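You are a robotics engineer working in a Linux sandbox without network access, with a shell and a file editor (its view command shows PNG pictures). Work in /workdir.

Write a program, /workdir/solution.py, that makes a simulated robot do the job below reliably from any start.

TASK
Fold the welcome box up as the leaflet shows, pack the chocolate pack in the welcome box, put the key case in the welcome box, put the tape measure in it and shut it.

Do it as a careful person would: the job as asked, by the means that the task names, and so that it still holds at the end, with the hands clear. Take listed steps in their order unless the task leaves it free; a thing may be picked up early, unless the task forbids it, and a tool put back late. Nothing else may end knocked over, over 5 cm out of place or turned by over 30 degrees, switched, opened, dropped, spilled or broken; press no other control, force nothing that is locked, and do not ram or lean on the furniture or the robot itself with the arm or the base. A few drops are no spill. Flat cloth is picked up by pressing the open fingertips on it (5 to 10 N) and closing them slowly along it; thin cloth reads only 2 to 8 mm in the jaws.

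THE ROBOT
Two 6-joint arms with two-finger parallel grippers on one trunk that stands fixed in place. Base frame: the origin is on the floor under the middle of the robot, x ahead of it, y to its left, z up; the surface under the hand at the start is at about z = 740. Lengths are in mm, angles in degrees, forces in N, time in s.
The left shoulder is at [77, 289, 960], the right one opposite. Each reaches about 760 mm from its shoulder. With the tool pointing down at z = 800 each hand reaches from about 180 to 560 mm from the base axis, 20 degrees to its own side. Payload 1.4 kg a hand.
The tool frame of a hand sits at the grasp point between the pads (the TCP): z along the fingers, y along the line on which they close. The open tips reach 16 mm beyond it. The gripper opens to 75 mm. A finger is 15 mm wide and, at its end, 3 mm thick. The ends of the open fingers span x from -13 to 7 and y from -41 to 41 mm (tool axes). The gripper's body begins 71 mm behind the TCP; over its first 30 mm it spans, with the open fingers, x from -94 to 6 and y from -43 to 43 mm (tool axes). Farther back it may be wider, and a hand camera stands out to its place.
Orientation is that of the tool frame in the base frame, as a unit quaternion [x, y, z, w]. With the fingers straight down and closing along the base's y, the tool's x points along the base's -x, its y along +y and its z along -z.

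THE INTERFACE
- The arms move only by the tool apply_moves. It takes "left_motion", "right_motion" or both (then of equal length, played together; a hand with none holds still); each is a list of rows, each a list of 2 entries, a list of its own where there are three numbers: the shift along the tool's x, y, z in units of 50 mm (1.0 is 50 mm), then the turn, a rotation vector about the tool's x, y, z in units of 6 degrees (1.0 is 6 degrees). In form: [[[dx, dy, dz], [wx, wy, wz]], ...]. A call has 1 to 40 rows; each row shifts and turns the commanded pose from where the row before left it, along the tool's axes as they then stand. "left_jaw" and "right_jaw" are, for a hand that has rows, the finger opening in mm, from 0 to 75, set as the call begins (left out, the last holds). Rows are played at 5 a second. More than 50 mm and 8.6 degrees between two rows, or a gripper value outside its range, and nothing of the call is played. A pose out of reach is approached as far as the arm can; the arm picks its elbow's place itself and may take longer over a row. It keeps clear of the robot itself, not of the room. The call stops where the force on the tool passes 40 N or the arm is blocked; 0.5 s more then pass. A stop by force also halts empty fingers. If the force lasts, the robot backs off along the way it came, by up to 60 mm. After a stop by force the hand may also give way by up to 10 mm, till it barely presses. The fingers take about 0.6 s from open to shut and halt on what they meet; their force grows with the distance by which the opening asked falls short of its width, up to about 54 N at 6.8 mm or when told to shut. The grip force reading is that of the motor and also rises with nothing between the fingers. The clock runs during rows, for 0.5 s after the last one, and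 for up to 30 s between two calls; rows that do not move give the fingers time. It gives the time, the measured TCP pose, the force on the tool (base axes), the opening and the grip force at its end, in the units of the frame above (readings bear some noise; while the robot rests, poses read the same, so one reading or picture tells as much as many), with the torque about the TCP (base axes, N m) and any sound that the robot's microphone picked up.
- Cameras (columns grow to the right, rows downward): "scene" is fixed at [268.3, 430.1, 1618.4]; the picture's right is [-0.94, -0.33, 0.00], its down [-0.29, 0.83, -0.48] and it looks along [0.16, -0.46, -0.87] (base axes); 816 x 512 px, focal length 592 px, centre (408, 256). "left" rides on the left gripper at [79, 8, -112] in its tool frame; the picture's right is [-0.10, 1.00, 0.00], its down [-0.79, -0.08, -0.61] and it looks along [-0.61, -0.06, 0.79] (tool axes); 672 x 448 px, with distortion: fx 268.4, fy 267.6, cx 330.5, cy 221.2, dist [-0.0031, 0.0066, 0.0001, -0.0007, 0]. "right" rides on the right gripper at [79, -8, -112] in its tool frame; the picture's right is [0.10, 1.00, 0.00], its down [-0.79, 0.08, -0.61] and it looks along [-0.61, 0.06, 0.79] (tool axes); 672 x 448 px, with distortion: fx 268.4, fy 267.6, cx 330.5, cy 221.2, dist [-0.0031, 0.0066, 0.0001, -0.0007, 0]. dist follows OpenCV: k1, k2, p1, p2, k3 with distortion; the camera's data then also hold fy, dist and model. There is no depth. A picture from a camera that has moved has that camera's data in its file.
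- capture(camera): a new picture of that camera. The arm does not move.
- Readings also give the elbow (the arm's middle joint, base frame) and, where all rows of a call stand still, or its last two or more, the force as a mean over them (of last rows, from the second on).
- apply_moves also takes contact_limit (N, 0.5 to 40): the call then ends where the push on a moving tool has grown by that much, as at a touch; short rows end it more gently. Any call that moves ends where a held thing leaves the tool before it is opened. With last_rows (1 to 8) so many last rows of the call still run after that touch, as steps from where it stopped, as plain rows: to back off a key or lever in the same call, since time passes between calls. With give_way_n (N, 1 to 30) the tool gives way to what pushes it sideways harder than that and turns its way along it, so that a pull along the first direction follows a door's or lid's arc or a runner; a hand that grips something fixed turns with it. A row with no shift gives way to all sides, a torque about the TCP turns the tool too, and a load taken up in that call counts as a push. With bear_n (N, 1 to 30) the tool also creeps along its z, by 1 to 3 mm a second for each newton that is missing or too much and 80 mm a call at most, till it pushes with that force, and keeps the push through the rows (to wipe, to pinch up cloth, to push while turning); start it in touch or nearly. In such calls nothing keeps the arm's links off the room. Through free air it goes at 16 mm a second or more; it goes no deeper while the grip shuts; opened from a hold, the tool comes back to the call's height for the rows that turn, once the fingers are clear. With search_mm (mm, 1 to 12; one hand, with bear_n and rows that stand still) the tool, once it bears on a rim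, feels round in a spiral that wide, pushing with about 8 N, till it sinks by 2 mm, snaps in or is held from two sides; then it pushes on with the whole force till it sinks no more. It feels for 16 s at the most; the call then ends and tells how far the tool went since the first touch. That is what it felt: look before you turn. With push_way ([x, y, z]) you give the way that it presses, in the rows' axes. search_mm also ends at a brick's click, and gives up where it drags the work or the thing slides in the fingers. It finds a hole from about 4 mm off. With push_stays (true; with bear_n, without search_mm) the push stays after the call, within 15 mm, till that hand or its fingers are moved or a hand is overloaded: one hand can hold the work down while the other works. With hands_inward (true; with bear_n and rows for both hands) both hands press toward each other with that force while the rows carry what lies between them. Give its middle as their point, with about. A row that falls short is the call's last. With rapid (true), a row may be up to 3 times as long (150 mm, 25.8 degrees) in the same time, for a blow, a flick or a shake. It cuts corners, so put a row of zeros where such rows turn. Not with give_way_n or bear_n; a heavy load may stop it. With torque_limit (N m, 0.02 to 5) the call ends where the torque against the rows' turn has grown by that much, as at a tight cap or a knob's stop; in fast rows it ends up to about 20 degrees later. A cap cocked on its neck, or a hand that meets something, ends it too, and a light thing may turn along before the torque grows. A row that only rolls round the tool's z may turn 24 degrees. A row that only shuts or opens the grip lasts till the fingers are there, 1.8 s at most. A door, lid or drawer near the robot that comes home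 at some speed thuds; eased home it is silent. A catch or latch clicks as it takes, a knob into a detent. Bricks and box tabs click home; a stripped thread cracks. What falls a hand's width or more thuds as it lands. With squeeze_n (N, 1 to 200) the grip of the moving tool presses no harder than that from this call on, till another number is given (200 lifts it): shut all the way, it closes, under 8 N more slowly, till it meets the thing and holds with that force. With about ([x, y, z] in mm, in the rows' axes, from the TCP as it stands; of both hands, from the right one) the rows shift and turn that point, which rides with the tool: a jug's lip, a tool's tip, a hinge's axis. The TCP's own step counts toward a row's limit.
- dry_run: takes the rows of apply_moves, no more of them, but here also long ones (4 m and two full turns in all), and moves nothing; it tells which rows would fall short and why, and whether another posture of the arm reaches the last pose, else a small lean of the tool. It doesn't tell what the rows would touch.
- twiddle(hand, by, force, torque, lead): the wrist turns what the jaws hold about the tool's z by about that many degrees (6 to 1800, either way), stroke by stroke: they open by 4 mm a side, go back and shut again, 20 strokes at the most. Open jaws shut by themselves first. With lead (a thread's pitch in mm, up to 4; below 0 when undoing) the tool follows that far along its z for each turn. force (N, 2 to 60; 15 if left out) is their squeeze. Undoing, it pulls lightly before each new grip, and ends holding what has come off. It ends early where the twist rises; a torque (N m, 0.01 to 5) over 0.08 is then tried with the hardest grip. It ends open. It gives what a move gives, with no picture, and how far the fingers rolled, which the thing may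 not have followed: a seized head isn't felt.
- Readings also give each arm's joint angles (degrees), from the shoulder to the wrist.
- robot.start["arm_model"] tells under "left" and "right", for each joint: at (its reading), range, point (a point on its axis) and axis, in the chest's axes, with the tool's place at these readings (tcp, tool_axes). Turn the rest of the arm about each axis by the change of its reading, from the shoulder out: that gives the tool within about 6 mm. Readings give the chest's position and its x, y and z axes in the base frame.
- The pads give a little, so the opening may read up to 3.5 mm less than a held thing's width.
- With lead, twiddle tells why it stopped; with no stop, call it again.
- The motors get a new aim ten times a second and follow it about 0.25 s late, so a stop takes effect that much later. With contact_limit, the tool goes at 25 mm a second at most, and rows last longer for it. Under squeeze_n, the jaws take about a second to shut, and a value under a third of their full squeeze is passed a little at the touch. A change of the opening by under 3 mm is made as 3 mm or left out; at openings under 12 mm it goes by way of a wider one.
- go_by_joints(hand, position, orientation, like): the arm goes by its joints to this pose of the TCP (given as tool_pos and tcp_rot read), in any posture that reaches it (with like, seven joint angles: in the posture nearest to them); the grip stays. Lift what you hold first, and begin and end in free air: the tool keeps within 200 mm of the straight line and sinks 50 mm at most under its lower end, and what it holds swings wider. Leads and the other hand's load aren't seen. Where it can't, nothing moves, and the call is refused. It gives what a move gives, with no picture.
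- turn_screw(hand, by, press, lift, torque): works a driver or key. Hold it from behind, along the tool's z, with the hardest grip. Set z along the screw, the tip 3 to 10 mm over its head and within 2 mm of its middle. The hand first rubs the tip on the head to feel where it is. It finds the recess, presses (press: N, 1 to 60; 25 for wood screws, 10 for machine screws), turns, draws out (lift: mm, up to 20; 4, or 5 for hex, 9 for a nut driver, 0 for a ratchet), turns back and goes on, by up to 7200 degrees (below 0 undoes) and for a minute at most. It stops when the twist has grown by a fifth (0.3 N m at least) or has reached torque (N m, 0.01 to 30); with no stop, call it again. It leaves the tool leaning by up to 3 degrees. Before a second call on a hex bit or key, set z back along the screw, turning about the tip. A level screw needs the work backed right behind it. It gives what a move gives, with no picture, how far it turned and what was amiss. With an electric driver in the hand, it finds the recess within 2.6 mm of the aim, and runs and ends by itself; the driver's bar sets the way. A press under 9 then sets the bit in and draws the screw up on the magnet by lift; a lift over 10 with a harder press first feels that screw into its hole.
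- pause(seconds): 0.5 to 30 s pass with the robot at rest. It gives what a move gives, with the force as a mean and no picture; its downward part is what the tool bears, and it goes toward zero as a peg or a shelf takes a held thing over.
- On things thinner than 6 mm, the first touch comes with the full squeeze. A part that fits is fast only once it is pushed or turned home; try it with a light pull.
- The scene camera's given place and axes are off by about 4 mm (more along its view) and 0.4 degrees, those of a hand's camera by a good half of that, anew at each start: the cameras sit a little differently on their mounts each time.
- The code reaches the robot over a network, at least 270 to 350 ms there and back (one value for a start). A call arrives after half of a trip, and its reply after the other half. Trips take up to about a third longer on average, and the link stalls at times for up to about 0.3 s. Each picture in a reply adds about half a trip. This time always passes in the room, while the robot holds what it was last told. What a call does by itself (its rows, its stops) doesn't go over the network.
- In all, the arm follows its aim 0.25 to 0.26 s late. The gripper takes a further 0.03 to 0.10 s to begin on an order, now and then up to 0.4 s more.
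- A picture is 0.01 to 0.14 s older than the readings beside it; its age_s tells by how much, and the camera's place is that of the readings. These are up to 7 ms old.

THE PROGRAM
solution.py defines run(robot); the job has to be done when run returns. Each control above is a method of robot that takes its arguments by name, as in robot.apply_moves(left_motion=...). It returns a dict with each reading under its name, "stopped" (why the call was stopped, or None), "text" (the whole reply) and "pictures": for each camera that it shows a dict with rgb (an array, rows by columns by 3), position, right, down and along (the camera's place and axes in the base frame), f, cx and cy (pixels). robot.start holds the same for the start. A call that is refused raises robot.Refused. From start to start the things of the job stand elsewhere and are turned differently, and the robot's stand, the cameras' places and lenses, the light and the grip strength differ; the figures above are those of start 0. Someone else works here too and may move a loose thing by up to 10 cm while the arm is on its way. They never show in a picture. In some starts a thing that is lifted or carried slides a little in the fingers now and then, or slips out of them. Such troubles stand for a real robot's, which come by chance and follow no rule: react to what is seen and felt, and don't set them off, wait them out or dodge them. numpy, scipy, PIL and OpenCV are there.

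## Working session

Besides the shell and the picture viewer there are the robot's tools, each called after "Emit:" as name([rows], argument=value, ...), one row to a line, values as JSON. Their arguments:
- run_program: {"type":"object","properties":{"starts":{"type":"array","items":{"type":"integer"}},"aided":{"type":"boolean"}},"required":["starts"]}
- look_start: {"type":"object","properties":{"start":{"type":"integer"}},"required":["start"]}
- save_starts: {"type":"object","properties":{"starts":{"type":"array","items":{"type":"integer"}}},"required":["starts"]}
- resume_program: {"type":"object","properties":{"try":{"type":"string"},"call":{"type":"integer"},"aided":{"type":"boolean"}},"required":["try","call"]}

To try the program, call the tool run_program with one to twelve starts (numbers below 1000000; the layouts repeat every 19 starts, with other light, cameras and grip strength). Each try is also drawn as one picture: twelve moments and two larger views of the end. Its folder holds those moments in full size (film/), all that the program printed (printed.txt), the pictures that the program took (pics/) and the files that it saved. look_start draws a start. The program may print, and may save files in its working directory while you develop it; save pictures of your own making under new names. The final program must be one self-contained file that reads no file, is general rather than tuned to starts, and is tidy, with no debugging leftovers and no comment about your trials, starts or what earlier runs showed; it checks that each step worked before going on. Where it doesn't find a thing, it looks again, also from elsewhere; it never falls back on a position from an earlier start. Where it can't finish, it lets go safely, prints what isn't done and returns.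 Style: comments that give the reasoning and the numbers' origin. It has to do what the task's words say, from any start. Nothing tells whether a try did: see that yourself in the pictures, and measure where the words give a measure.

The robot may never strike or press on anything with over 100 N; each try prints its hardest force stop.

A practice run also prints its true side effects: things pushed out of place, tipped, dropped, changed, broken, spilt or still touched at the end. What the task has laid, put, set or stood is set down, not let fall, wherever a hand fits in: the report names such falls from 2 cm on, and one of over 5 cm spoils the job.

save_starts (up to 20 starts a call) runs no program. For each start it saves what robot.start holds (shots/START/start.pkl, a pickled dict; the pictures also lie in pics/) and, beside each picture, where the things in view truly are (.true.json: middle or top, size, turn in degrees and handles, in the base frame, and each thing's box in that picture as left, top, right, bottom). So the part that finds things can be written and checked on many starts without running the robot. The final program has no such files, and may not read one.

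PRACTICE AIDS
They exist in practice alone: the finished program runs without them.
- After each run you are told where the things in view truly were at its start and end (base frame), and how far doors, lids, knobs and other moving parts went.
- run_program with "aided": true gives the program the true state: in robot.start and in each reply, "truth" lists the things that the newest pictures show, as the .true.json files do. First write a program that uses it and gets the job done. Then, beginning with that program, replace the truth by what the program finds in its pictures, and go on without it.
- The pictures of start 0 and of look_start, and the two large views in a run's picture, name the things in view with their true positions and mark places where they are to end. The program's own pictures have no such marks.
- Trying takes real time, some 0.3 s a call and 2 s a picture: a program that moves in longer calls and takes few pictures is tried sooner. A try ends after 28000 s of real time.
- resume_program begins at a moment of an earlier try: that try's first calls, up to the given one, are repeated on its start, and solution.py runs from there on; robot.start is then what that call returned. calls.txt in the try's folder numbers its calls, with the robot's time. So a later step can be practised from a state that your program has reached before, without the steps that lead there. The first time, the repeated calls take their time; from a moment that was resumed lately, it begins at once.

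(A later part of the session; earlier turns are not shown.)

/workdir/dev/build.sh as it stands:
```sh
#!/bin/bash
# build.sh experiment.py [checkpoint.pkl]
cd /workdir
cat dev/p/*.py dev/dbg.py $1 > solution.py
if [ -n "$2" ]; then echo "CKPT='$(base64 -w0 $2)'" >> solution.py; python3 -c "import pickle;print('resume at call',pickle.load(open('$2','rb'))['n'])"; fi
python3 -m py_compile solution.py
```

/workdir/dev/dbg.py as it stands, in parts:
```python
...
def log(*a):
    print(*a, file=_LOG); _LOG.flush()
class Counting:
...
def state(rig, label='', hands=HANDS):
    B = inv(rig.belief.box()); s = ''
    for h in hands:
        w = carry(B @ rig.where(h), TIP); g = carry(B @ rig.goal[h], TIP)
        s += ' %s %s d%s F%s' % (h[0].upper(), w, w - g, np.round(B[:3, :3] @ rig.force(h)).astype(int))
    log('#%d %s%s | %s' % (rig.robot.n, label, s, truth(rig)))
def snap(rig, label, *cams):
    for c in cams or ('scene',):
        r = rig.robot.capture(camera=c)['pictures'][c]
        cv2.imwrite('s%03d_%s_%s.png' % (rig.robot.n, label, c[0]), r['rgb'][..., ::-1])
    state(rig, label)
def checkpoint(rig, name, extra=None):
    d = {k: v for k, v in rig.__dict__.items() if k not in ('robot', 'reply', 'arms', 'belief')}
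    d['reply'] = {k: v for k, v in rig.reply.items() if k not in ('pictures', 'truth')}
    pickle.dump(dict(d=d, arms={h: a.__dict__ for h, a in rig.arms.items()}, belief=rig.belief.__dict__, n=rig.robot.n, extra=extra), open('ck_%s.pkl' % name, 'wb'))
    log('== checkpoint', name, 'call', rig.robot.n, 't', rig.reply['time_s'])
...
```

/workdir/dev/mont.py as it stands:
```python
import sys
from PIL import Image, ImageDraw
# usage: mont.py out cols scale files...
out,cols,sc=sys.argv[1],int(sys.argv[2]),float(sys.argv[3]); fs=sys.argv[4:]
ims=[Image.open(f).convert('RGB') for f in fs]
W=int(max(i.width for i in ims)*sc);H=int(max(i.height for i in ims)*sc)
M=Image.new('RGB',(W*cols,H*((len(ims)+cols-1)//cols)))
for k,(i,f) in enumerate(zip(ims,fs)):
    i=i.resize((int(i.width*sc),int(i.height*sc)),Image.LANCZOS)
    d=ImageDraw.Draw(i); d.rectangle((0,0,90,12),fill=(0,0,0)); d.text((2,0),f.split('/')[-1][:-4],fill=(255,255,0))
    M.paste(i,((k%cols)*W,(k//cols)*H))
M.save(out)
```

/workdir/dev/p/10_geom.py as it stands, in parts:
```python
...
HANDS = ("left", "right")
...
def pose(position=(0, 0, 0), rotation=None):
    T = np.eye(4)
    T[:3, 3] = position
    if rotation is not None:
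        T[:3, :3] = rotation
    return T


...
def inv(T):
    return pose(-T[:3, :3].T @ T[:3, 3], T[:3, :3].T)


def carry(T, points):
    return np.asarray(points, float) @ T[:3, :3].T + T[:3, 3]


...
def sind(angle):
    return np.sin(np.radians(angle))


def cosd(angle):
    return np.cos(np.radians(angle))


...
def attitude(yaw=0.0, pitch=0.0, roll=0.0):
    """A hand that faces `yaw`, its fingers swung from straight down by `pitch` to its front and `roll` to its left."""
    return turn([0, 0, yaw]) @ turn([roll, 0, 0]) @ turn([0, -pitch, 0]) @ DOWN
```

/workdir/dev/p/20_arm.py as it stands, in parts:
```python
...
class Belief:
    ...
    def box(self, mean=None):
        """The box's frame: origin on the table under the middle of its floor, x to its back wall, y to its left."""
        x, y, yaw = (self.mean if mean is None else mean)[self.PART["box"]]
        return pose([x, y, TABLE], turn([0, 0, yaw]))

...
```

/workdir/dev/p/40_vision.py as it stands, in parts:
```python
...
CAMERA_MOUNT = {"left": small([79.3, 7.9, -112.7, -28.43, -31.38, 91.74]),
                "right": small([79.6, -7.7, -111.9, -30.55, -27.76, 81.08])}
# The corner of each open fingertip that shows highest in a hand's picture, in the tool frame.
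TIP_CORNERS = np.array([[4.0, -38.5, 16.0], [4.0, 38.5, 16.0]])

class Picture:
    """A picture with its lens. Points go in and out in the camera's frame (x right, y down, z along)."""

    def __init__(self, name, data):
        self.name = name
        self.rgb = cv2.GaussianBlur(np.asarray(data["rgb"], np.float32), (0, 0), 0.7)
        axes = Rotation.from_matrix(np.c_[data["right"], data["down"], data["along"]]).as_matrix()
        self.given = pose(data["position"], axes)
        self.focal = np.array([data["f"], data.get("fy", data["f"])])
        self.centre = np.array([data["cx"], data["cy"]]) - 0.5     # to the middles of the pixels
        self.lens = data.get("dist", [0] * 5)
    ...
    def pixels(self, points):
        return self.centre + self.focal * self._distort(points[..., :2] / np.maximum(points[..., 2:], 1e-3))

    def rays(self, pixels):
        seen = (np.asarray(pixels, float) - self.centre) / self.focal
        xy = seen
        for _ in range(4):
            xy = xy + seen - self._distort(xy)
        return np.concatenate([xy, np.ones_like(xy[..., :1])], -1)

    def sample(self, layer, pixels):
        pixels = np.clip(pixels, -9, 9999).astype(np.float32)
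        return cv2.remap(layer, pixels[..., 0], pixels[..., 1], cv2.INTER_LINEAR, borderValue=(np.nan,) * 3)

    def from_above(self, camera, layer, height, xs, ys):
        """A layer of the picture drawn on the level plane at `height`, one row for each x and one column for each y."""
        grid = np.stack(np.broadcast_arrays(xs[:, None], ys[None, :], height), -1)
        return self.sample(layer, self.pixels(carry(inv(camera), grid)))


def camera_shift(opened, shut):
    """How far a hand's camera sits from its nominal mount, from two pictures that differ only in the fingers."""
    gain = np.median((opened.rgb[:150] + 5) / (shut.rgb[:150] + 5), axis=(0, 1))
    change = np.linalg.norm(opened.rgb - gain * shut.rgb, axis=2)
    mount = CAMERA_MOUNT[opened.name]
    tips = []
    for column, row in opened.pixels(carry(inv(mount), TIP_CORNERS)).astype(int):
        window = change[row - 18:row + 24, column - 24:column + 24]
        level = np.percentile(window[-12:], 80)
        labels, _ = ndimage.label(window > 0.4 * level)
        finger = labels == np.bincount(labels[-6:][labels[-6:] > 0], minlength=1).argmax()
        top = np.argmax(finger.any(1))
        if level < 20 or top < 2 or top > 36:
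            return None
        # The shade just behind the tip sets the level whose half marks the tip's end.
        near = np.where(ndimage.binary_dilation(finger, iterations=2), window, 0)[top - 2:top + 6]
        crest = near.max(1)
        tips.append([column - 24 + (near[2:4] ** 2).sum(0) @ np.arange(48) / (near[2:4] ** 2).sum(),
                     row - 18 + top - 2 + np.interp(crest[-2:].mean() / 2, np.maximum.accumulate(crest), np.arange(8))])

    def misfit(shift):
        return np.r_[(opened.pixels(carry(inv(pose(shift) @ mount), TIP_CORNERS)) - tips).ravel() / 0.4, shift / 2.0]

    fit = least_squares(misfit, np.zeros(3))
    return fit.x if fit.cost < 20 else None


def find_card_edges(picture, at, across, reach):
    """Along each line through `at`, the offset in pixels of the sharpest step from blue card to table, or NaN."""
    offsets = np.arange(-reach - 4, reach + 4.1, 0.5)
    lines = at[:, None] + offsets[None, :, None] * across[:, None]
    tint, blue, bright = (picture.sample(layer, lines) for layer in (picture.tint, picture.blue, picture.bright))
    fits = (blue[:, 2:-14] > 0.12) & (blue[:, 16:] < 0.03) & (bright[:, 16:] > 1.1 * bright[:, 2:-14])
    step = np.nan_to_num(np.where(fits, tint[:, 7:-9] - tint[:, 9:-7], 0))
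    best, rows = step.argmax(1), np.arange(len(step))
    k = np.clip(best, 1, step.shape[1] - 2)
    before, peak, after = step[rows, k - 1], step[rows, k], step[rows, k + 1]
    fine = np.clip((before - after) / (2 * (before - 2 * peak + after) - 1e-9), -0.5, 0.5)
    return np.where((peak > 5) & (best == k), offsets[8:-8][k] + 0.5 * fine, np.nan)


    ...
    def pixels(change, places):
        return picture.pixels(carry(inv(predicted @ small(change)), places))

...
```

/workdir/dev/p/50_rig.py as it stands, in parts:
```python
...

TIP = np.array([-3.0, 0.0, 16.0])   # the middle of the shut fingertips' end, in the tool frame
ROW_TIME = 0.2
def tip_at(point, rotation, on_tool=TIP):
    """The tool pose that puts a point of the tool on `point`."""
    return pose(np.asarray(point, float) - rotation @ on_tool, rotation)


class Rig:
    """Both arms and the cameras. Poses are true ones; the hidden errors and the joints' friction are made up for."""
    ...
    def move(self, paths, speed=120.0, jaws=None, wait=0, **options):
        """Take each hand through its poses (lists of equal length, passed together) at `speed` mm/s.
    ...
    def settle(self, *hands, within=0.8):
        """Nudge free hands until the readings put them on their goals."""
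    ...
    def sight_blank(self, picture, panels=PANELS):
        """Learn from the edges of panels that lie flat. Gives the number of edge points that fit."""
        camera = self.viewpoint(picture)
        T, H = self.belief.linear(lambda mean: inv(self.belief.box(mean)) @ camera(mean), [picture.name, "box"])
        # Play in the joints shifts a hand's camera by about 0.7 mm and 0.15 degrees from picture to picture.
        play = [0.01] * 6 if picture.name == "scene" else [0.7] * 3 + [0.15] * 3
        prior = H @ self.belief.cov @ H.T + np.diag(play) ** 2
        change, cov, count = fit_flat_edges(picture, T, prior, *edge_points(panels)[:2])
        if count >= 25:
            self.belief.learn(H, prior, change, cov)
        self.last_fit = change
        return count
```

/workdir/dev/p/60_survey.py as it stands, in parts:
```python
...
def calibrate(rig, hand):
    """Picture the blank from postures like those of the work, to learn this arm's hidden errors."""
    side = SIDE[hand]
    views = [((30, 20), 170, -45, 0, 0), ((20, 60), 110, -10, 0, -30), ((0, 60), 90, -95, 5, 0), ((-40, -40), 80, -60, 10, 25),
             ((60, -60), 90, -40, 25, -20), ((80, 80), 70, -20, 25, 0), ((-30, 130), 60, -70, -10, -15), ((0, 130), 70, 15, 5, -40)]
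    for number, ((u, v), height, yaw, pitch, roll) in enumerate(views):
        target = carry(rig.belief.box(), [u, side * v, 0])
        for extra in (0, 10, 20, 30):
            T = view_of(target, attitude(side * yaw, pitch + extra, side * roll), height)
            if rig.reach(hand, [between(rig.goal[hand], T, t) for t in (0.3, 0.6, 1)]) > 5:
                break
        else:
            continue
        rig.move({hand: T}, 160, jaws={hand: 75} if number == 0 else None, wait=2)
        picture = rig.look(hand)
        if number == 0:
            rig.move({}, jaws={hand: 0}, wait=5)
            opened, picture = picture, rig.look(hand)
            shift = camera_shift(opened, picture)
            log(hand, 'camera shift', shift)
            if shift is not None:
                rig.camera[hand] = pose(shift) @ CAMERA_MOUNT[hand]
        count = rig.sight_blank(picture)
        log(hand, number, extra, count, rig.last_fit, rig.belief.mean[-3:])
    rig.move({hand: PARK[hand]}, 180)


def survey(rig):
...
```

```bash
cd /workdir; cat runs/005_start6/log.txt | cut -c1-200; tail -3 runs/005_start6/calls.txt
```

```text
[378.   0.  -6.] 0.6609577464788733 174 [371.6  -4.1  -6.5]
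left camera shift None
left 0 10 201 [-1.   1.   1.1  0.6  2.7  1.1] [372.   -3.5  -6.5]
left 1 0 178 [-1.8  0.6  3.4  0.7  0.   0.1] [369.3  -3.6  -6.4]
left 2 0 140 [ 0.8 -0.3  0.2 -0.2 -0.2 -0.2] [369.2  -3.5  -6.4]
left 3 0 181 [-0.1 -0.9  0.   0.2  0.1  0.3] [368.8  -3.3  -6.3]
left 4 0 153 [-0.5 -0.3 -0.4  0.1  0.   0.2] [368.9  -3.2  -6.3]
left 5 0 155 [-1.  -0.1 -0.8 -0.1 -0.3  0. ] [368.1  -2.6  -6.3]
left 6 0 165 [ 0.6 -0.3  0.2 -0.3  0.3 -0. ] [368.4  -2.8  -6.3]
left 7 0 163 [ 0.3  1.   1.4  0.1 -0.   0.1] [368.4  -3.2  -6.3]
right camera shift [-6.4  1.9  4.3]
right 0 0 180 [-2.9 -2.5 -2.  -0.1  1.  -0.7] [368.6  -2.7  -6.3]
right 1 0 171 [ 1.2 -1.  -0.5 -0.2  0.3 -0.2] [368.4  -3.2  -6.3]
right 2 0 101 [-2.5 -0.2 -0.6  0.1  0.2  0.3] [368.1  -3.4  -6.3]
right 3 0 134 [ 0.9 -0.4  0.3  0.4  0.  -0.4] [368.2  -3.5  -6.3]
right 4 0 143 [ 0.  -0.7 -0.5 -0.  -0.  -0.1] [368.2  -3.7  -6.3]
right 5 0 147 [ 1.5  0.3 -0.6 -0.1  0.3 -0. ] [367.9  -4.1  -6.3]
right 6 0 102 [-1.1  0.2  0.  -0.2 -0.2 -0. ] [367.8  -4.   -6.3]
right 7 0 146 [ 0.3  0.5  0.9  0.2  0.  -0. ] [367.7  -3.9  -6.3]
#42 done L [-140.3  389.5  195.5] d[ 1.2 -1.2  5.5] F[0 0 0] R [ -53.4 -405.2  190.8] d[ 0.1 -0.8  0.8] F[-1  0  0] |  box [368.0, -5.0, 741.0] -6.0 tilt 0
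== checkpoint cal call 42 t 78.0
#43 above L [-9.9 37.3 20. ] d[ 0.1 -2.7 -0. ] F[-2  2  0] |  box [368.0, -5.0, 741.0] -6.0 tilt 0
#46 settled L [-9.9 40.5 19. ] d[ 0.1  0.5 -1. ] F[2 0 0] |  box [368.0, -5.0, 741.0] -6.0 tilt 0
#47 z8 L [-10.9  41.2   6.7] d[-0.9  1.2 -1.3] F[0 0 1] |  box [368.0, -5.0, 741.0] -6.0 tilt 0
#48 z5 L [-10.8  40.7   4.5] d[-0.8  0.7 -0.5] F[ 0 -1  0] |  box [368.0, -5.0, 741.0] -6.0 tilt 0
#49 z3 L [-11.4  40.5   2.2] d[-1.4  0.5 -0.8] F[0 0 2] |  box [368.0, -5.0, 741.0] -6.0 tilt 0
#50 z1 L [-11.   40.9   2. ] d[-1.   0.9  1. ] F[-2  0  1] |  box [368.0, -5.0, 741.0] -6.0 tilt 0
#51 z-1 L [-11.1  40.5   1.9] d[-1.1  0.5  2.9] F[0 0 2] |  box [368.0, -5.0, 741.0] -6.0 tilt 0
#52 z-3 L [-10.9  40.9   1.8] d[-0.9  0.9  4.8] F[-1  0  3] |  box [368.0, -5.0, 741.0] -6.0 tilt 0
#53 z-6 L [-10.7  40.9   1.6] d[-0.7  0.9  7.6] F[0 1 4] |  box [368.0, -5.0, 741.0] -6.0 tilt 0
#54 z-10 L [-10.9  40.4   1.4] d[-0.9  0.4 11.4] F[-1  0  5] |  box [368.0, -5.0, 741.0] -6.0 tilt 0
#55 z-3 L [-10.8  40.4   2.1] d[-0.8  0.4  5.1] F[-1  0  1] |  box [368.0, -5.0, 741.0] -6.0 tilt 0
#56 z3 L [-8.3 38.7  4.5] d[ 1.7 -1.3  1.5] F[ 1 -1  0] |  box [368.0, -5.0, 741.0] -6.0 tilt 0
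#57 z8 L [-8.7 39.3  7.4] d[ 1.3 -0.7 -0.6] F[0 1 0] |  box [368.0, -5.0, 741.0] -6.0 tilt 0
#59 above R [-11.5 -39.2  22.7] d[-1.5  0.8  2.7] F[-2 -2  1] |  box [368.0, -5.0, 741.0] -6.0 tilt 0
#60 settled R [-10.5 -40.2  20.5] d[-0.5 -0.2  0.5] F[0 0 0] |  box [368.0, -5.0, 741.0] -6.0 tilt 0
#61 z8 R [-11.1 -40.4   8.8] d[-1.1 -0.4  0.8] F[-1  1  0] |  box [368.0, -5.0, 741.0] -6.0 tilt 0
#62 z5 R [-11.3 -40.6   5.7] d[-1.3 -0.6  0.7] F[0 1 1] |  box [368.0, -5.0, 741.0] -6.0 tilt 0
#63 z3 R [-10.8 -40.7   5.1] d[-0.8 -0.7  2.1] F[0 0 2] |  box [368.0, -5.0, 741.0] -6.0 tilt 0
#64 z1 R [-11.2 -40.3   4.9] d[-1.2 -0.3  3.9] F[ 0 -1  3] |  box [368.0, -5.0, 741.0] -6.0 tilt 0
#65 z-1 R [-10.9 -40.4   4.8] d[-0.9 -0.4  5.8] F[0 0 4] |  box [368.0, -5.0, 741.0] -6.0 tilt 0
#66 z-3 R [-11.  -40.3   4.7] d[-1.  -0.3  7.7] F[-1  0  5] |  box [368.0, -5.0, 741.0] -6.0 tilt 0
#67 z-6 R [-11.  -40.3   4.6] d[-1.  -0.3 10.6] F[0 0 6] |  box [368.0, -5.0, 741.0] -6.0 tilt 0
#68 z-10 R [-11.4 -40.3   4. ] d[-1.4 -0.3 14. ] F[-1 -1  8] |  box [368.0, -5.0, 741.0] -6.0 tilt 0
#69 z-3 R [-11.  -40.1   5. ] d[-1.  -0.1  8. ] F[1 0 2] |  box [368.0, -5.0, 741.0] -6.0 tilt 0
#70 z3 R [-10.1 -38.6   6.4] d[-0.1  1.4  3.4] F[-2  0 -1] |  box [368.0, -5.0, 741.0] -6.0 tilt 0
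#71 z8 R [-10.1 -39.9   8.6] d[-0.1  0.1  0.6] F[0 1 0] |  box [368.0, -5.0, 741.0] -6.0 tilt 0
70 125.5 s apply_moves
71 127.0 s apply_moves
72 130.9 s apply_moves
```

```bash
cd /workdir; cat > dev/t10.py <<'EOF'
import glob,pickle,json,time,sys
for f in sorted(glob.glob('dev/p/[1-4]*.py')): exec(open(f).read())
def load(f):
    d=json.load(open(f[:-4]+'.json')); d['rgb']=cv2.imread(f)[...,::-1]; return Picture(f.split('_')[-1][:-4],d)
ims=[]
for h in HANDS:
    fs=sorted(glob.glob(f'runs/005_start6/pics/*_{h}.png'))[1:3]; a,b=load(fs[0]),load(fs[1])
    print(a.pixels(carry(inv(CAMERA_MOUNT[h]),TIP_CORNERS)))
    ch=np.linalg.norm(a.rgb-b.rgb,axis=2)
    ims.append(np.hstack([a.rgb[150:240,220:440],np.dstack([ch]*3)[150:240,220:440]*2]))
cv2.imwrite('/tmp/a.png',cv2.resize(np.vstack(ims)[...,::-1].clip(0,255).astype(np.uint8),None,fx=3,fy=3))
EOF
python3 dev/t10.py
```

```text
[[260.72705982 192.29277932]
 [399.56868504 180.60278541]]
[[259.93413836 181.64157919]
 [399.22017495 193.50430225]]
```

View /tmp/a.png

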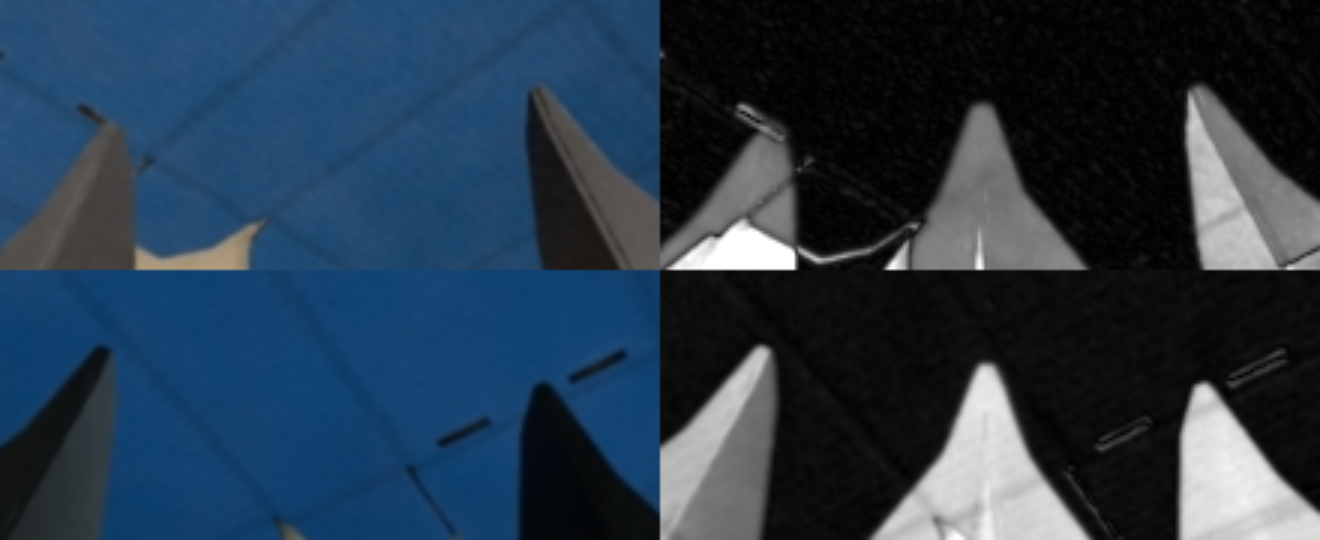

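```bash
cd /workdir; cat > dev/t11.py <<'EOF'
import glob,pickle,json,time,sys
for f in sorted(glob.glob('dev/p/[1-4]*.py')): exec(open(f).read())
np.set_printoptions(precision=2,suppress=True)
pics=[Picture(h,pickle.load(open(f'shots/{s}/start.pkl','rb'))['pictures'][h]) for s in range(19) for h in HANDS]
ref=pics[18]; M=CAMERA_MOUNT['left']
def bp(px,ax,val):
    r=M[:3,:3]@ref.rays(np.array(px)/3+[130,170]-.33); return M[:3,3]+r*(val-M[ax,3])/r[ax]
for px in ((386,64),(316,158),(75,385),(43,438),(820,26),(888,108),(1106,268),(1236,440)): print(px,bp(px,0,4.5))
for px in ((396,65),(410,100),(414,300),(414,400)): print(px,bp(px,1,-37.5))
for px in ((808,28),(805,80),(850,400)): print(px,bp(px,1,37.5))
EOF
python3 dev/t11.py
```

```text
(386, 64) [  4.5  -39.91  16.79]
(316, 158) [  4.5  -45.32 -11.16]
(75, 385) [  4.5  -62.84 -53.29]
(43, 438) [  4.5  -62.74 -60.43]
(820, 26) [ 4.5  40.58 17.26]
(888, 108) [ 4.5  45.28 -9.75]
(1106, 268) [  4.5   60.86 -45.51]
(1236, 440) [  4.5   61.89 -68.42]
(396, 65) [  5.08 -37.5   15.11]
(410, 100) [ -4.1  -37.5   17.08]
(414, 300) [-29.51 -37.5  -11.64]
(414, 400) [-40.37 -37.5  -25.71]
(808, 28) [ 6.59 37.5  13.29]
(805, 80) [-4.1 37.5 12.9]
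(850, 400) [-36.79  37.5  -33.36]
```

```bash
cd /workdir; cat > dev/p/45_fingers.py <<'EOF'


def fit_fingers(picture, outline=None):
    """How far a hand's camera sits from its nominal mount, from the outline of its open fingers; None if unclear."""
    outline = FINGER_OUTLINE if outline is None else outline
    mount = CAMERA_MOUNT[picture.name]
    ends = np.array([np.array([a, b]) * [1, side, 1] for a, b in outline for side in (1, -1)])
    shares = np.linspace(0.15, 0.85, 8)[:, None, None]
    points = (ends[:, 0] + shares * (ends[:, 1] - ends[:, 0])).reshape(-1, 3)
    ahead = (ends[:, 0] + (shares + 0.05) * (ends[:, 1] - ends[:, 0])).reshape(-1, 3)

    def pixels(shift, places=points):
        return picture.pixels(carry(inv(pose(shift) @ mount), places))

    tangent = pixels(np.zeros(3), ahead) - pixels(np.zeros(3))
    across = tangent[:, ::-1] * [1, -1] / np.linalg.norm(tangent, axis=1, keepdims=True)
    offsets = np.arange(-32, 32.1, 0.25)
    colours = picture.sample(picture.rgb, pixels(np.zeros(3))[:, None] + offsets[None, :, None] * across[:, None])
    sharp = np.linalg.norm(np.gradient(colours, axis=1), axis=2)
    sharp /= sharp.max(1, keepdims=True) + 2
    # Search the mount's tolerance for the shift that lays the most outline on sharp edges: coarse, then fine.
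    shift, rows = np.zeros(3), np.arange(len(points))
    for step in (1.0, 0.25, 0.06):
        grid = np.stack(np.meshgrid(*[np.arange(-7, 8) * step] * 3), -1).reshape(-1, 3)
        base = ((pixels(shift) - pixels(np.zeros(3))) * across).sum(1)
        J = np.stack([((pixels(shift + e) - pixels(shift)) * across).sum(1) for e in np.eye(3)])
        index = np.clip(np.round((base + grid @ J + 32) * 4).astype(int), 0, len(offsets) - 1)
        score = ndimage.gaussian_filter1d(sharp, 4 * step + 1, axis=1)[rows, index].mean(1)
        shift = shift + grid[score.argmax()]
    fit_fingers.dbg = (points, across, offsets, sharp, base, score.max())
    return shift if score.max() > 0.45 else None
EOF
cat > dev/t12.py <<'EOF'
import glob,pickle,json,time,sys
for f in sorted(glob.glob('dev/p/[1-4]*.py')): exec(open(f).read())
np.set_printoptions(precision=2,suppress=True)
pics=[Picture(h,pickle.load(open(f'shots/{s}/start.pkl','rb'))['pictures'][h]) for s in range(19) for h in HANDS]
OL=np.array([[(4.5,40.3,16),(4.5,45.3,-10.4)],[(4.5,45.3,-10.4),(4.5,61,-47)],[(-7,37.5,12),(-34,37.5,-22)],[(4.5,38,16),(4.5,40,16)]],float)
for it in range(6):
    S=[];Rz=[];sc=[]
    for p in pics:
        s=fit_fingers(p,OL); pts,ac,off,sh,base,q=fit_fingers.dbg
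        if s is None: continue
        w=abs(off[None]-base[:,None])<3.5; r=off[(sh*w).argmax(1)]-base
        Rz.append(r); S.append(s); sc.append(q)
    S=np.array(S); m=np.median(S,0); print(len(S),'mean',S.mean(0),'sd',S.std(0),'score',np.min(sc),np.median(sc))
    r=np.median(np.array(Rz),0).reshape(8,len(OL),2); sg=np.array([1,-1]); print(r.mean(0).ravel())
    # move the segments' ends so as to take out the common residual
    p=pics[0]; M=CAMERA_MOUNT['left']
    for k in range(len(OL)):
        ax={0:1,1:1,2:0,3:2}[k]; t=np.linspace(.15,.85,8); A=[];b=[]
        for j,side in enumerate((1,-1)):
            P=pts.reshape(8,len(OL),2,3)[:,k,j]; e=np.eye(3)[ax]*([1,side,1])
            g=((p.pixels(carry(inv(M),P+e))-p.pixels(carry(inv(M),P)))*ac.reshape(8,len(OL),2,2)[:,k,j]).sum(1)
            A.append(np.c_[g*(1-t),g*t] if k<3 else np.c_[g/2,g/2]); b.append(r[:,k,j])
        OL[k,:,ax]+=np.linalg.lstsq(np.vstack(A),np.concatenate(b),rcond=None)[0]
    mm=S.mean(0); OL[...,0]-=mm[0]; OL[...,2]-=mm[2]
print(OL.round(2).tolist()); print(np.c_[S,sc][:12]); print(S[::2].mean(0),S[1::2].mean(0))
def load(f):
    d=json.load(open(f[:-4]+'.json')); d['rgb']=cv2.imread(f)[...,::-1]; return Picture(f.split('_')[-1][:-4],d)
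for h in HANDS:
    for f in sorted(glob.glob(f'runs/005_start6/pics/*_{h}.png'))[:2]: print(h,fit_fingers(load(f),OL),fit_fingers.dbg[-1])
for f in sorted(glob.glob(f'runs/003_start17/pics/*_left.png'))[:5]: print(h,fit_fingers(load(f),OL),fit_fingers.dbg[-1])
EOF
python3 dev/t12.py
```

```text
38 mean [-0.61  0.11  0.45] sd [1.96 1.36 2.65] score 0.5536237 0.66901505
[ 0.29 -0.52 -0.15  0.2  -0.24  0.33 -0.21  0.25]
38 mean [ 0.06  0.11 -0.21] sd [1.98 1.37 2.64] score 0.5956494 0.69414365
[-0.13 -0.1  -0.07  0.12  0.01  0.07 -0.14  0.12]
38 mean [-0.05  0.12 -0.01] sd [1.97 1.37 2.64] score 0.5951196 0.6984258
[-0.13 -0.17 -0.05  0.04  0.06  0.05 -0.09  0.09]
38 mean [ 0.    0.11 -0.07] sd [1.99 1.37 2.66] score 0.59381866 0.70000863
[-0.13 -0.06 -0.05  0.09  0.03  0.02  0.02  0.02]
38 mean [-0.04  0.12  0.05] sd [1.97 1.36 2.67] score 0.5933329 0.69983023
[-0.15 -0.09 -0.03  0.07  0.07  0.02 -0.04  0.07]
38 mean [-0.03  0.12  0.01] sd [1.98 1.36 2.67] score 0.5913216 0.6991627
[-0.12 -0.1  -0.02  0.08  0.02  0.06 -0.03  0.13]
[[[5.17, 40.55, 15.79], [5.17, 45.37, -10.61]], [[5.17, 45.16, -10.61], [5.17, 60.58, -47.21]], [[-9.23, 37.5, 11.79], [-32.11, 37.5, -22.21]], [[5.17, 38.0, 15.14], [5.17, 40.0, 15.14]]]
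[[ 2.31  0.44  2.69  0.73]
 [-2.07  0.5  -0.11  0.8 ]
 [-2.18  0.12  3.87  0.71]
 [ 2.12 -1.   -0.3   0.74]
 [-0.06  1.13  0.06  0.73]
 [ 0.74  2.37 -1.67  0.67]
 [ 0.07 -0.38 -1.39  0.77]
 [ 1.94  1.94  2.05  0.73]
 [-3.13  0.12  2.64  0.67]
 [-1.   -0.44 -0.44  0.76]
 [-1.07 -2.06 -1.49  0.69]
 [-1.19 -1.    1.37  0.75]]
[0.54 0.03 0.73] [-0.61  0.21 -0.71]
left [ 0.37  1.25 -1.42] 0.59320253
left [ 0.19  1.06 -1.01] 0.5893878
right [-3.25  1.37  0.5 ] 0.6863715
right [-3.25  1.31  0.31] 0.68053305
right [1.49 0.19 1.14] 0.72634447
right [1.56 0.13 0.88] 0.66658175
right [1.68 0.37 0.7 ] 0.6847298
right [1.38 0.06 1.18] 0.5090667
right [1.56 0.13 0.75] 0.68685585
```

```bash
cd /workdir; python3 - <<'EOF'
import re
s=open('dev/p/40_vision.py').read()
a=s.index('def camera_shift'); b=s.index('def find_card_edges'); s=s[:a]+s[b:]
a=s.index('# The corner of each open'); b=s.index('\n\nclass Picture')
s=s[:a]+'''# Straight stretches of an open finger's outline as its own camera sees it (tool frame; mean fit over 38 pictures).
FINGER_OUTLINE = [((5.2, 40.5, 15.8), (5.2, 45.4, -10.6)), ((5.2, 45.2, -10.6), (5.2, 60.6, -47.2)),
                  ((-9.2, 37.5, 11.8), (-32.1, 37.5, -22.2)), ((5.2, 38.0, 15.1), (5.2, 40.0, 15.1))]
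'''+s[b:]
open('dev/p/40_vision.py','w').write(s)
s=open('dev/p/45_fingers.py').read()
s=s.replace('(picture, outline=None)','(picture)').replace('    outline = FINGER_OUTLINE if outline is None else outline\n','').replace('in outline for','in FINGER_OUTLINE for').replace('    fit_fingers.dbg = (points, across, offsets, sharp, base, score.max())\n','')
open('dev/p/45_fingers.py','w').write(s)
s=open('dev/p/60_survey.py').read()
a=s.index('        if number == 0:\n'); b=s.index('        count = rig.sight')
s=s[:a]+'''        if number == 0:
            shift = fit_fingers(picture)
            log(hand, 'camera shift', shift)
            if shift is not None:
                rig.camera[hand] = pose(shift) @ CAMERA_MOUNT[hand]
'''+s[b:]
s=s.replace("jaws={hand: 75} if number == 0 else None","jaws={hand: 0 if number else 75}")
open('dev/p/60_survey.py','w').write(s)
s=open('dev/p/50_rig.py').read()
s=s.replace('TIP = np.array([-3.0, 0.0, 16.0])','TIP = np.array([-0.5, 0.0, 15.5])')
open('dev/p/50_rig.py','w').write(s)
EOF
cat > dev/e5.py <<'EOF'
def run(robot):
    rig=Rig(Counting(robot)); survey(rig); state(rig,'done'); checkpoint(rig,'cal')
    B=rig.belief.box()
    Rr=attitude(50,20); 
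    rig.move({'right':B@tip_at([10,-75,30],Rr)},150)
    rig.move({'right':B@tip_at([10,-75,-18],Rr)},60); state(rig,'hold')
    R=attitude(-90,0,30)
    corner=np.array([-0.5,3,15.5])
    def at(u,z,R=R): return B@tip_at([u,55,z],R,corner)
    rig.move({'left':[at(-135,60),at(-135,8)]},150); rig.settle('left'); 
    rig.move({'left':at(-135,0)},30); snap(rig,'down','scene','left')
    rig.move({'left':at(-120,0)},30); snap(rig,'push','left')
    for a in (10,20,40,60,90,110):
        r=60
        rig.move({'left':at(-59.3-r*cosd(a),r*sind(a)+4)},40); state(rig,'a%d'%a)
        if a in (20,90): snap(rig,'a%d'%a,'scene','left')
    rig.move({'left':[at(-90,55),at(-140,55)]},60); snap(rig,'rel','scene','left')
    for i in range(3):
        rig.reply=rig.robot.pause(seconds=10); state(rig,'pause')
EOF
dev/build.sh dev/e5.py
cat > dev/last.sh <<'EOF'
#!/bin/bash
# last.sh [cols scale [pattern]] : log and pictures of the newest run
cd /workdir; d=$(ls -td runs/*/ | head -1); echo $d $(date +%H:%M)
grep -v "^\(left\|right\) [0-9]" $d/log.txt | cut -c1-220; tail -n 5 $d/printed.txt
f=$(ls $d/s[0-9]*${3}*.png 2>/dev/null); [ -n "$f" ] && python3 dev/mont.py /tmp/a.png ${1:-3} ${2:-0.7} $f
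EOF
chmod +x dev/last.sh
```

```text
(no output)
```

Emit:
run_program(starts=[6], aided=true)

```text
start 6: the program ran to its end; ended at 136 s after 65 calls; force stops 0; side effects: welcome box is still touched; picture: runs/006_start6/film.png
truly, at the start (base frame, mm): welcome box middle [368.0, -5.0, 741.0], turned -96.0 degrees; chocolate pack middle [411.0, -416.0, 748.0], turned -123.0 degrees; welcome box inside top [372.0, -6.0, 743.0], turned -96.0 degrees; key case middle [436.0, 300.0, 748.0], turned 118.0 degrees; tape measure middle [299.0, 187.0, 748.0], turned -18.0 degrees; welcome box right outer wall middle [353.0, -142.0, 741.0], turned to -0.0 degrees (shut 90.0, open 0.0); welcome box right front ear middle [263.0, -121.0, 741.0], turned to -0.0 degrees (shut 90.0, open 0.0); welcome box left front ear middle [290.0, 130.0, 741.0], turned to -0.0 degrees (shut 90.0, open 0.0); welcome box right wall top middle [349.0, -180.0, 741.0], turned to 0.0 degrees (shut 90.0, open 0.0); welcome box left outer wall middle [383.0, 132.0, 741.0], turned to -0.0 degrees (shut 90.0, open 0.0); welcome box front wall middle [276.0, 5.0, 741.0], turned to 0.0 degrees (shut 90.0, open 0.0); welcome box left wall top middle [387.0, 170.0, 741.0], turned to 0.0 degrees (shut 90.0, open 0.0); welcome box right inner wall middle [345.0, -217.0, 741.0], turned to 0.0 degrees (shut 90.0, open 0.0); welcome box left inner wall middle [391.0, 207.0, 741.0], turned to 0.0 degrees (shut 90.0, open 0.0); welcome box right back ear middle [446.0, -141.0, 741.0], turned to 0.0 degrees (shut 90.0, open 0.0); welcome box back wall middle [461.0, -15.0, 741.0], turned to -0.0 degrees (shut 90.0, open 0.0)
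truly, at the end (base frame, mm): welcome box middle [369.0, -5.0, 741.0], turned -96.0 degrees; chocolate pack middle [411.0, -416.0, 748.0], turned -123.0 degrees; welcome box inside top [373.0, -5.0, 743.0], turned -96.0 degrees; key case middle [436.0, 300.0, 748.0], turned 118.0 degrees; tape measure middle [299.0, 187.0, 748.0], turned -18.0 degrees; welcome box right outer wall middle [354.0, -142.0, 741.0], turned to 0.0 degrees (shut 90.0, open 0.0); welcome box right wall top middle [350.0, -180.0, 741.0], turned to -0.0 degrees (shut 90.0, open 0.0); welcome box right back ear middle [447.0, -140.0, 741.0], turned to 0.0 degrees (shut 90.0, open 0.0); welcome box right front ear middle [263.0, -120.0, 741.0], turned to 0.0 degrees (shut 90.0, open 0.0); welcome box back wall middle [462.0, -15.0, 741.0], turned to 0.0 degrees (shut 90.0, open 0.0); welcome box front wall middle [276.0, 5.0, 742.0], turned to 0.0 degrees (shut 90.0, open 0.0); welcome box right inner wall middle [346.0, -217.0, 741.0], turned to -0.0 degrees (shut 90.0, open 0.0); welcome box left front ear middle [291.0, 131.0, 742.0], turned to -0.0 degrees (shut 90.0, open 0.0); welcome box right lid wing middle [541.0, -142.0, 741.0], turned to 0.0 degrees (shut 90.0, open 0.0); welcome box lid middle [553.0, -25.0, 741.0], turned to -0.0 degrees (shut 90.0, open 0.0); welcome box left outer wall middle [384.0, 132.0, 741.0], turned to -0.0 degrees (shut 90.0, open 0.0)
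truly, parts that move: welcome box right outer wall turns from 90 (shut) to 0 (open) degrees: -0 at the start, -0 to -0 on the way, 0 at the end; welcome box right front ear turns from 90 (shut) to 0 (open) degrees: -0 at the start, -0 to -0 on the way, 0 at the end; welcome box left front ear turns from 90 (shut) to 0 (open) degrees: -0 at the start, -0 to -0 on the way, -0 at the end; welcome box right wall top turns from 90 (shut) to 0 (open) degrees: 0 at the start, 0 to 0 on the way, -0 at the end; welcome box left outer wall turns from 90 (shut) to 0 (open) degrees: -0 at the start, -0 to -0 on the way, -0 at the end; welcome box front wall turns from 90 (shut) to 0 (open) degrees: 0 at the start, 0 to 0 on the way, 0 at the end; welcome box left wall top turns from 90 (shut) to 0 (open) degrees: 0 at the start, 0 to 0 on the way, 0 at the end; welcome box right inner wall turns from 90 (shut) to 0 (open) degrees: 0 at the start, 0 to 0 on the way, -0 at the end
```

```bash
cd /workdir; dev/last.sh
```

```text
runs/006_start6/ 19:59
[378.   0.  -6.] 0.666816846390845 173 [371.8  -3.9  -6.5]
left camera shift [ 0.2  1.1 -1. ]
right camera shift [-3.   1.2 -0.2]
#38 done L [-141.3  390.9  193.4] d[-0.1  0.3  3.4] F[0 0 0] R [ -55.1 -406.6  188.9] d[-1.6 -2.1 -1.1] F[ 0  0 -1] |  box [368.0, -5.0, 741.0] -6.0 tilt 0
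== checkpoint cal call 38 t 72.2
#40 hold L [-141.3  391.1  193.5] d[-0.1  0.5  3.5] F[0 0 0] R [ 11.  -76.2   1.1] d[ 1.  -1.2 19.1] F[-4 -5 17] |  box [368.0, -5.0, 741.0] -6.0 tilt 0
   #41 ["left hand out of reach, approached as far as the arm can: row 13 (row 13: the arm would meet the robot's body; short by 13.0 mm and 3.0 degrees)"]
   #42 ["left hand out of reach, approached as far as the arm can: row 1 (row 1: the arm would meet the robot's body; short by 10.0 mm and 2.0 degrees)"]
#47 down L [-129.7   61.4   61.9] d[ 7.9  6.4 63.4] F[0 0 1] R [ 11.1 -76.1   1.1] d[ 1.1 -1.1 19.1] F[-3 -2 18] |  box [368.0, -5.0, 741.0] -6.0 tilt 0
#49 push L [-113.3   54.6   62.5] d[ 9.3 -0.4 64. ] F[ 1 -1  0] R [ 11.1 -76.    1.1] d[ 1.1 -1.  19.1] F[-4 -4 17] |  box [368.0, -5.0, 741.0] -6.0 tilt 0
#50 a10 L [-111.8   57.9   78.8] d[ 9.1  2.9 65.9] F[-1  0 -1] R [ 11.1 -76.    1.1] d[ 1.1 -1.  19.1] F[-4 -5 17] |  box [368.0, -5.0, 741.0] -6.0 tilt 0
#51 a20 L [-109.1   58.6   87.6] d[ 9.2  3.6 64.5] F[ 0 -1  0] R [ 11.1 -76.    1.1] d[ 1.1 -1.  19.1] F[-4 -4 17] |  box [368.0, -5.0, 741.0] -6.0 tilt 0
#53 a20 L [-109.1   58.6   87.6] d[ 9.2  3.6 64.5] F[ 0 -1  0] R [ 11.1 -76.    1.1] d[ 1.1 -1.  19.1] F[-4 -4 17] |  box [368.0, -5.0, 741.0] -6.0 tilt 0
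#54 a40 L [-98.2  59.8 106.2] d[ 9.7  4.8 65.2] F[ 0 -2  0] R [ 11.1 -76.    1.1] d[ 1.1 -1.  19.1] F[-3 -4 18] |  box [368.0, -5.0, 741.0] -6.0 tilt 0
#55 a60 L [-82.1  62.4 119.8] d[ 9.8  7.4 65.4] F[-1 -1 -1] R [ 11.2 -76.    1.1] d[ 1.2 -1.  19.1] F[-3 -5 17] |  box [368.0, -5.0, 741.0] -6.0 tilt 0
#56 a90 L [-52.2  65.8 127.2] d[ 9.7 10.8 64.7] F[-1  0  1] R [ 11.2 -76.    1.1] d[ 1.2 -1.  19.1] F[-3 -2 17] |  box [368.0, -5.0, 741.0] -6.0 tilt 0
#58 a90 L [-52.2  65.8 127.2] d[ 9.7 10.8 64.7] F[-1  0  1] R [ 11.2 -76.    1.1] d[ 1.2 -1.  19.1] F[-3 -2 17] |  box [368.0, -5.0, 741.0] -6.0 tilt 0
#59 a110 L [-32.3  65.2 121.5] d[ 9.1 10.2 62.7] F[ 0 -1 -1] R [ 11.2 -76.    1.1] d[ 1.2 -1.  19.1] F[-4 -4 18] |  box [368.0, -5.0, 741.0] -6.0 tilt 0
#62 rel L [-133.9   60.9  116.5] d[ 8.7  5.9 63. ] F[0 0 0] R [ 11.2 -75.9   1.1] d[ 1.2 -0.9 19.1] F[-4 -4 18] |  box [368.0, -5.0, 741.0] -6.0 tilt 0
#63 pause L [-134.1   61.1  116.4] d[ 8.5  6.1 62.9] F[0 0 0] R [ 11.3 -75.8   1.1] d[ 1.3 -0.8 19.1] F[-4 -4 16] |  box [369.0, -5.0, 741.0] -6.0 tilt 0
#64 pause L [-134.3   61.1  116.4] d[ 8.3  6.1 62.9] F[ 0 -1  0] R [ 11.4 -75.8   1.1] d[ 1.4 -0.8 19.1] F[-3 -3 18] |  box [369.0, -5.0, 741.0] -6.0 tilt 0
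#65 pause L [-134.5   61.2  116.4] d[ 8.1  6.2 62.9] F[0 1 0] R [ 11.5 -75.7   1.1] d[ 1.5 -0.7 19.1] F[-4 -3 18] |  box [369.0, -5.0, 741.0] -6.0 tilt 0
```

View /tmp/a.png

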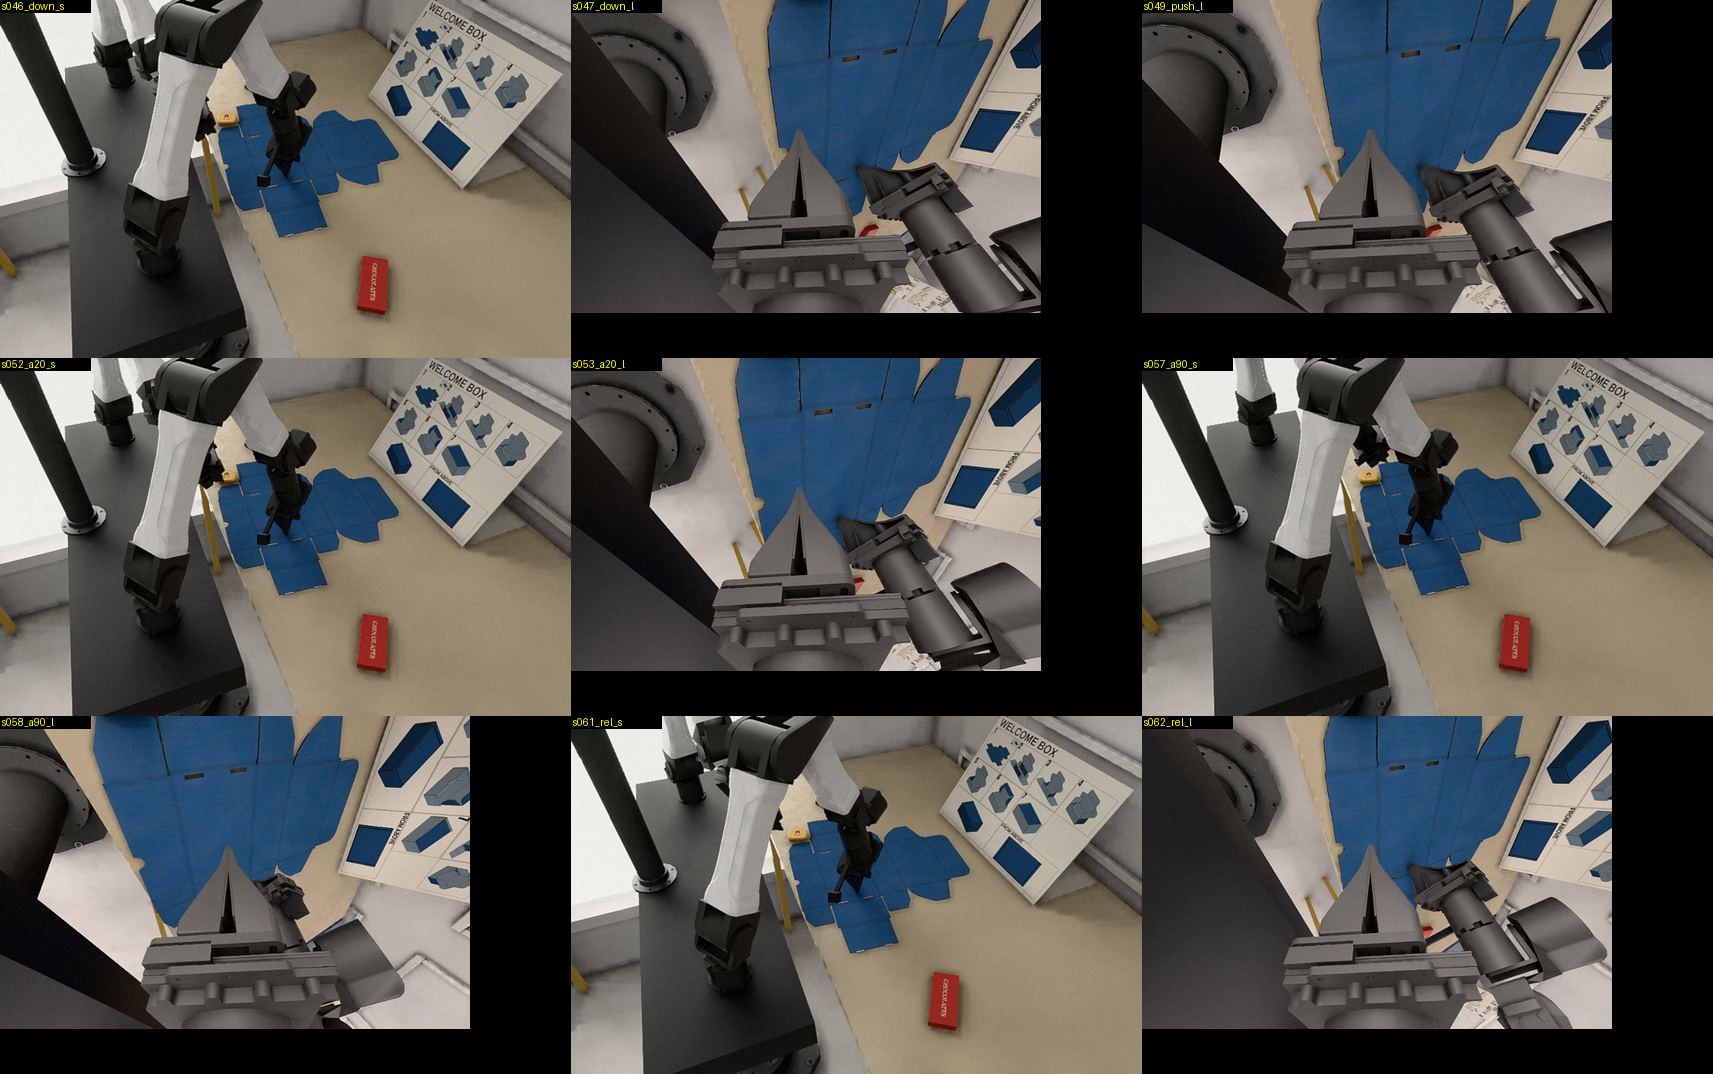

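```bash
cd /workdir; cat > dev/t13.py <<'EOF'
import glob,pickle,json,time,sys
for f in sorted(glob.glob('dev/p/[1-4]*.py')): exec(open(f).read())
ims=[]
xs=np.arange(950,50,-3.);ys=np.arange(650,-650,-3.)
for s in range(19):
    pic=Picture('scene',pickle.load(open(f'shots/{s}/start.pkl','rb'))['pictures']['scene'])
    im=np.nan_to_num(pic.from_above(pic.given,pic.rgb,740,xs,ys)).astype(np.uint8)
    for x in range(100,951,100):
        for y in range(-600,601,100): cv2.circle(im,(int((650-y)/3),int((950-x)/3)),1,(255,0,0) if y and x!=200 else (0,255,0))
    cv2.putText(im,str(s),(5,20),0,.7,(255,0,0),2); ims.append(im)
pic=Picture('scene',pickle.load(open(f'shots/13/start.pkl','rb'))['pictures']['scene'])
im=np.nan_to_num(pic.from_above(pic.given,pic.rgb,919,xs-400,ys)); im=(255*(im/255)**.5).astype(np.uint8)
for x in range(-300,551,100):
    for y in range(-600,601,100): cv2.circle(im,(int((650-y)/3),int((550-x)/3)),1,(255,0,0) if y and x else (0,255,0))
ims.append(im)
cv2.imwrite('/tmp/a.png',np.vstack([np.hstack(ims[i:i+4]) for i in range(0,20,4)])[...,::-1])
EOF
python3 dev/t13.py
```

```text
(no output)
```

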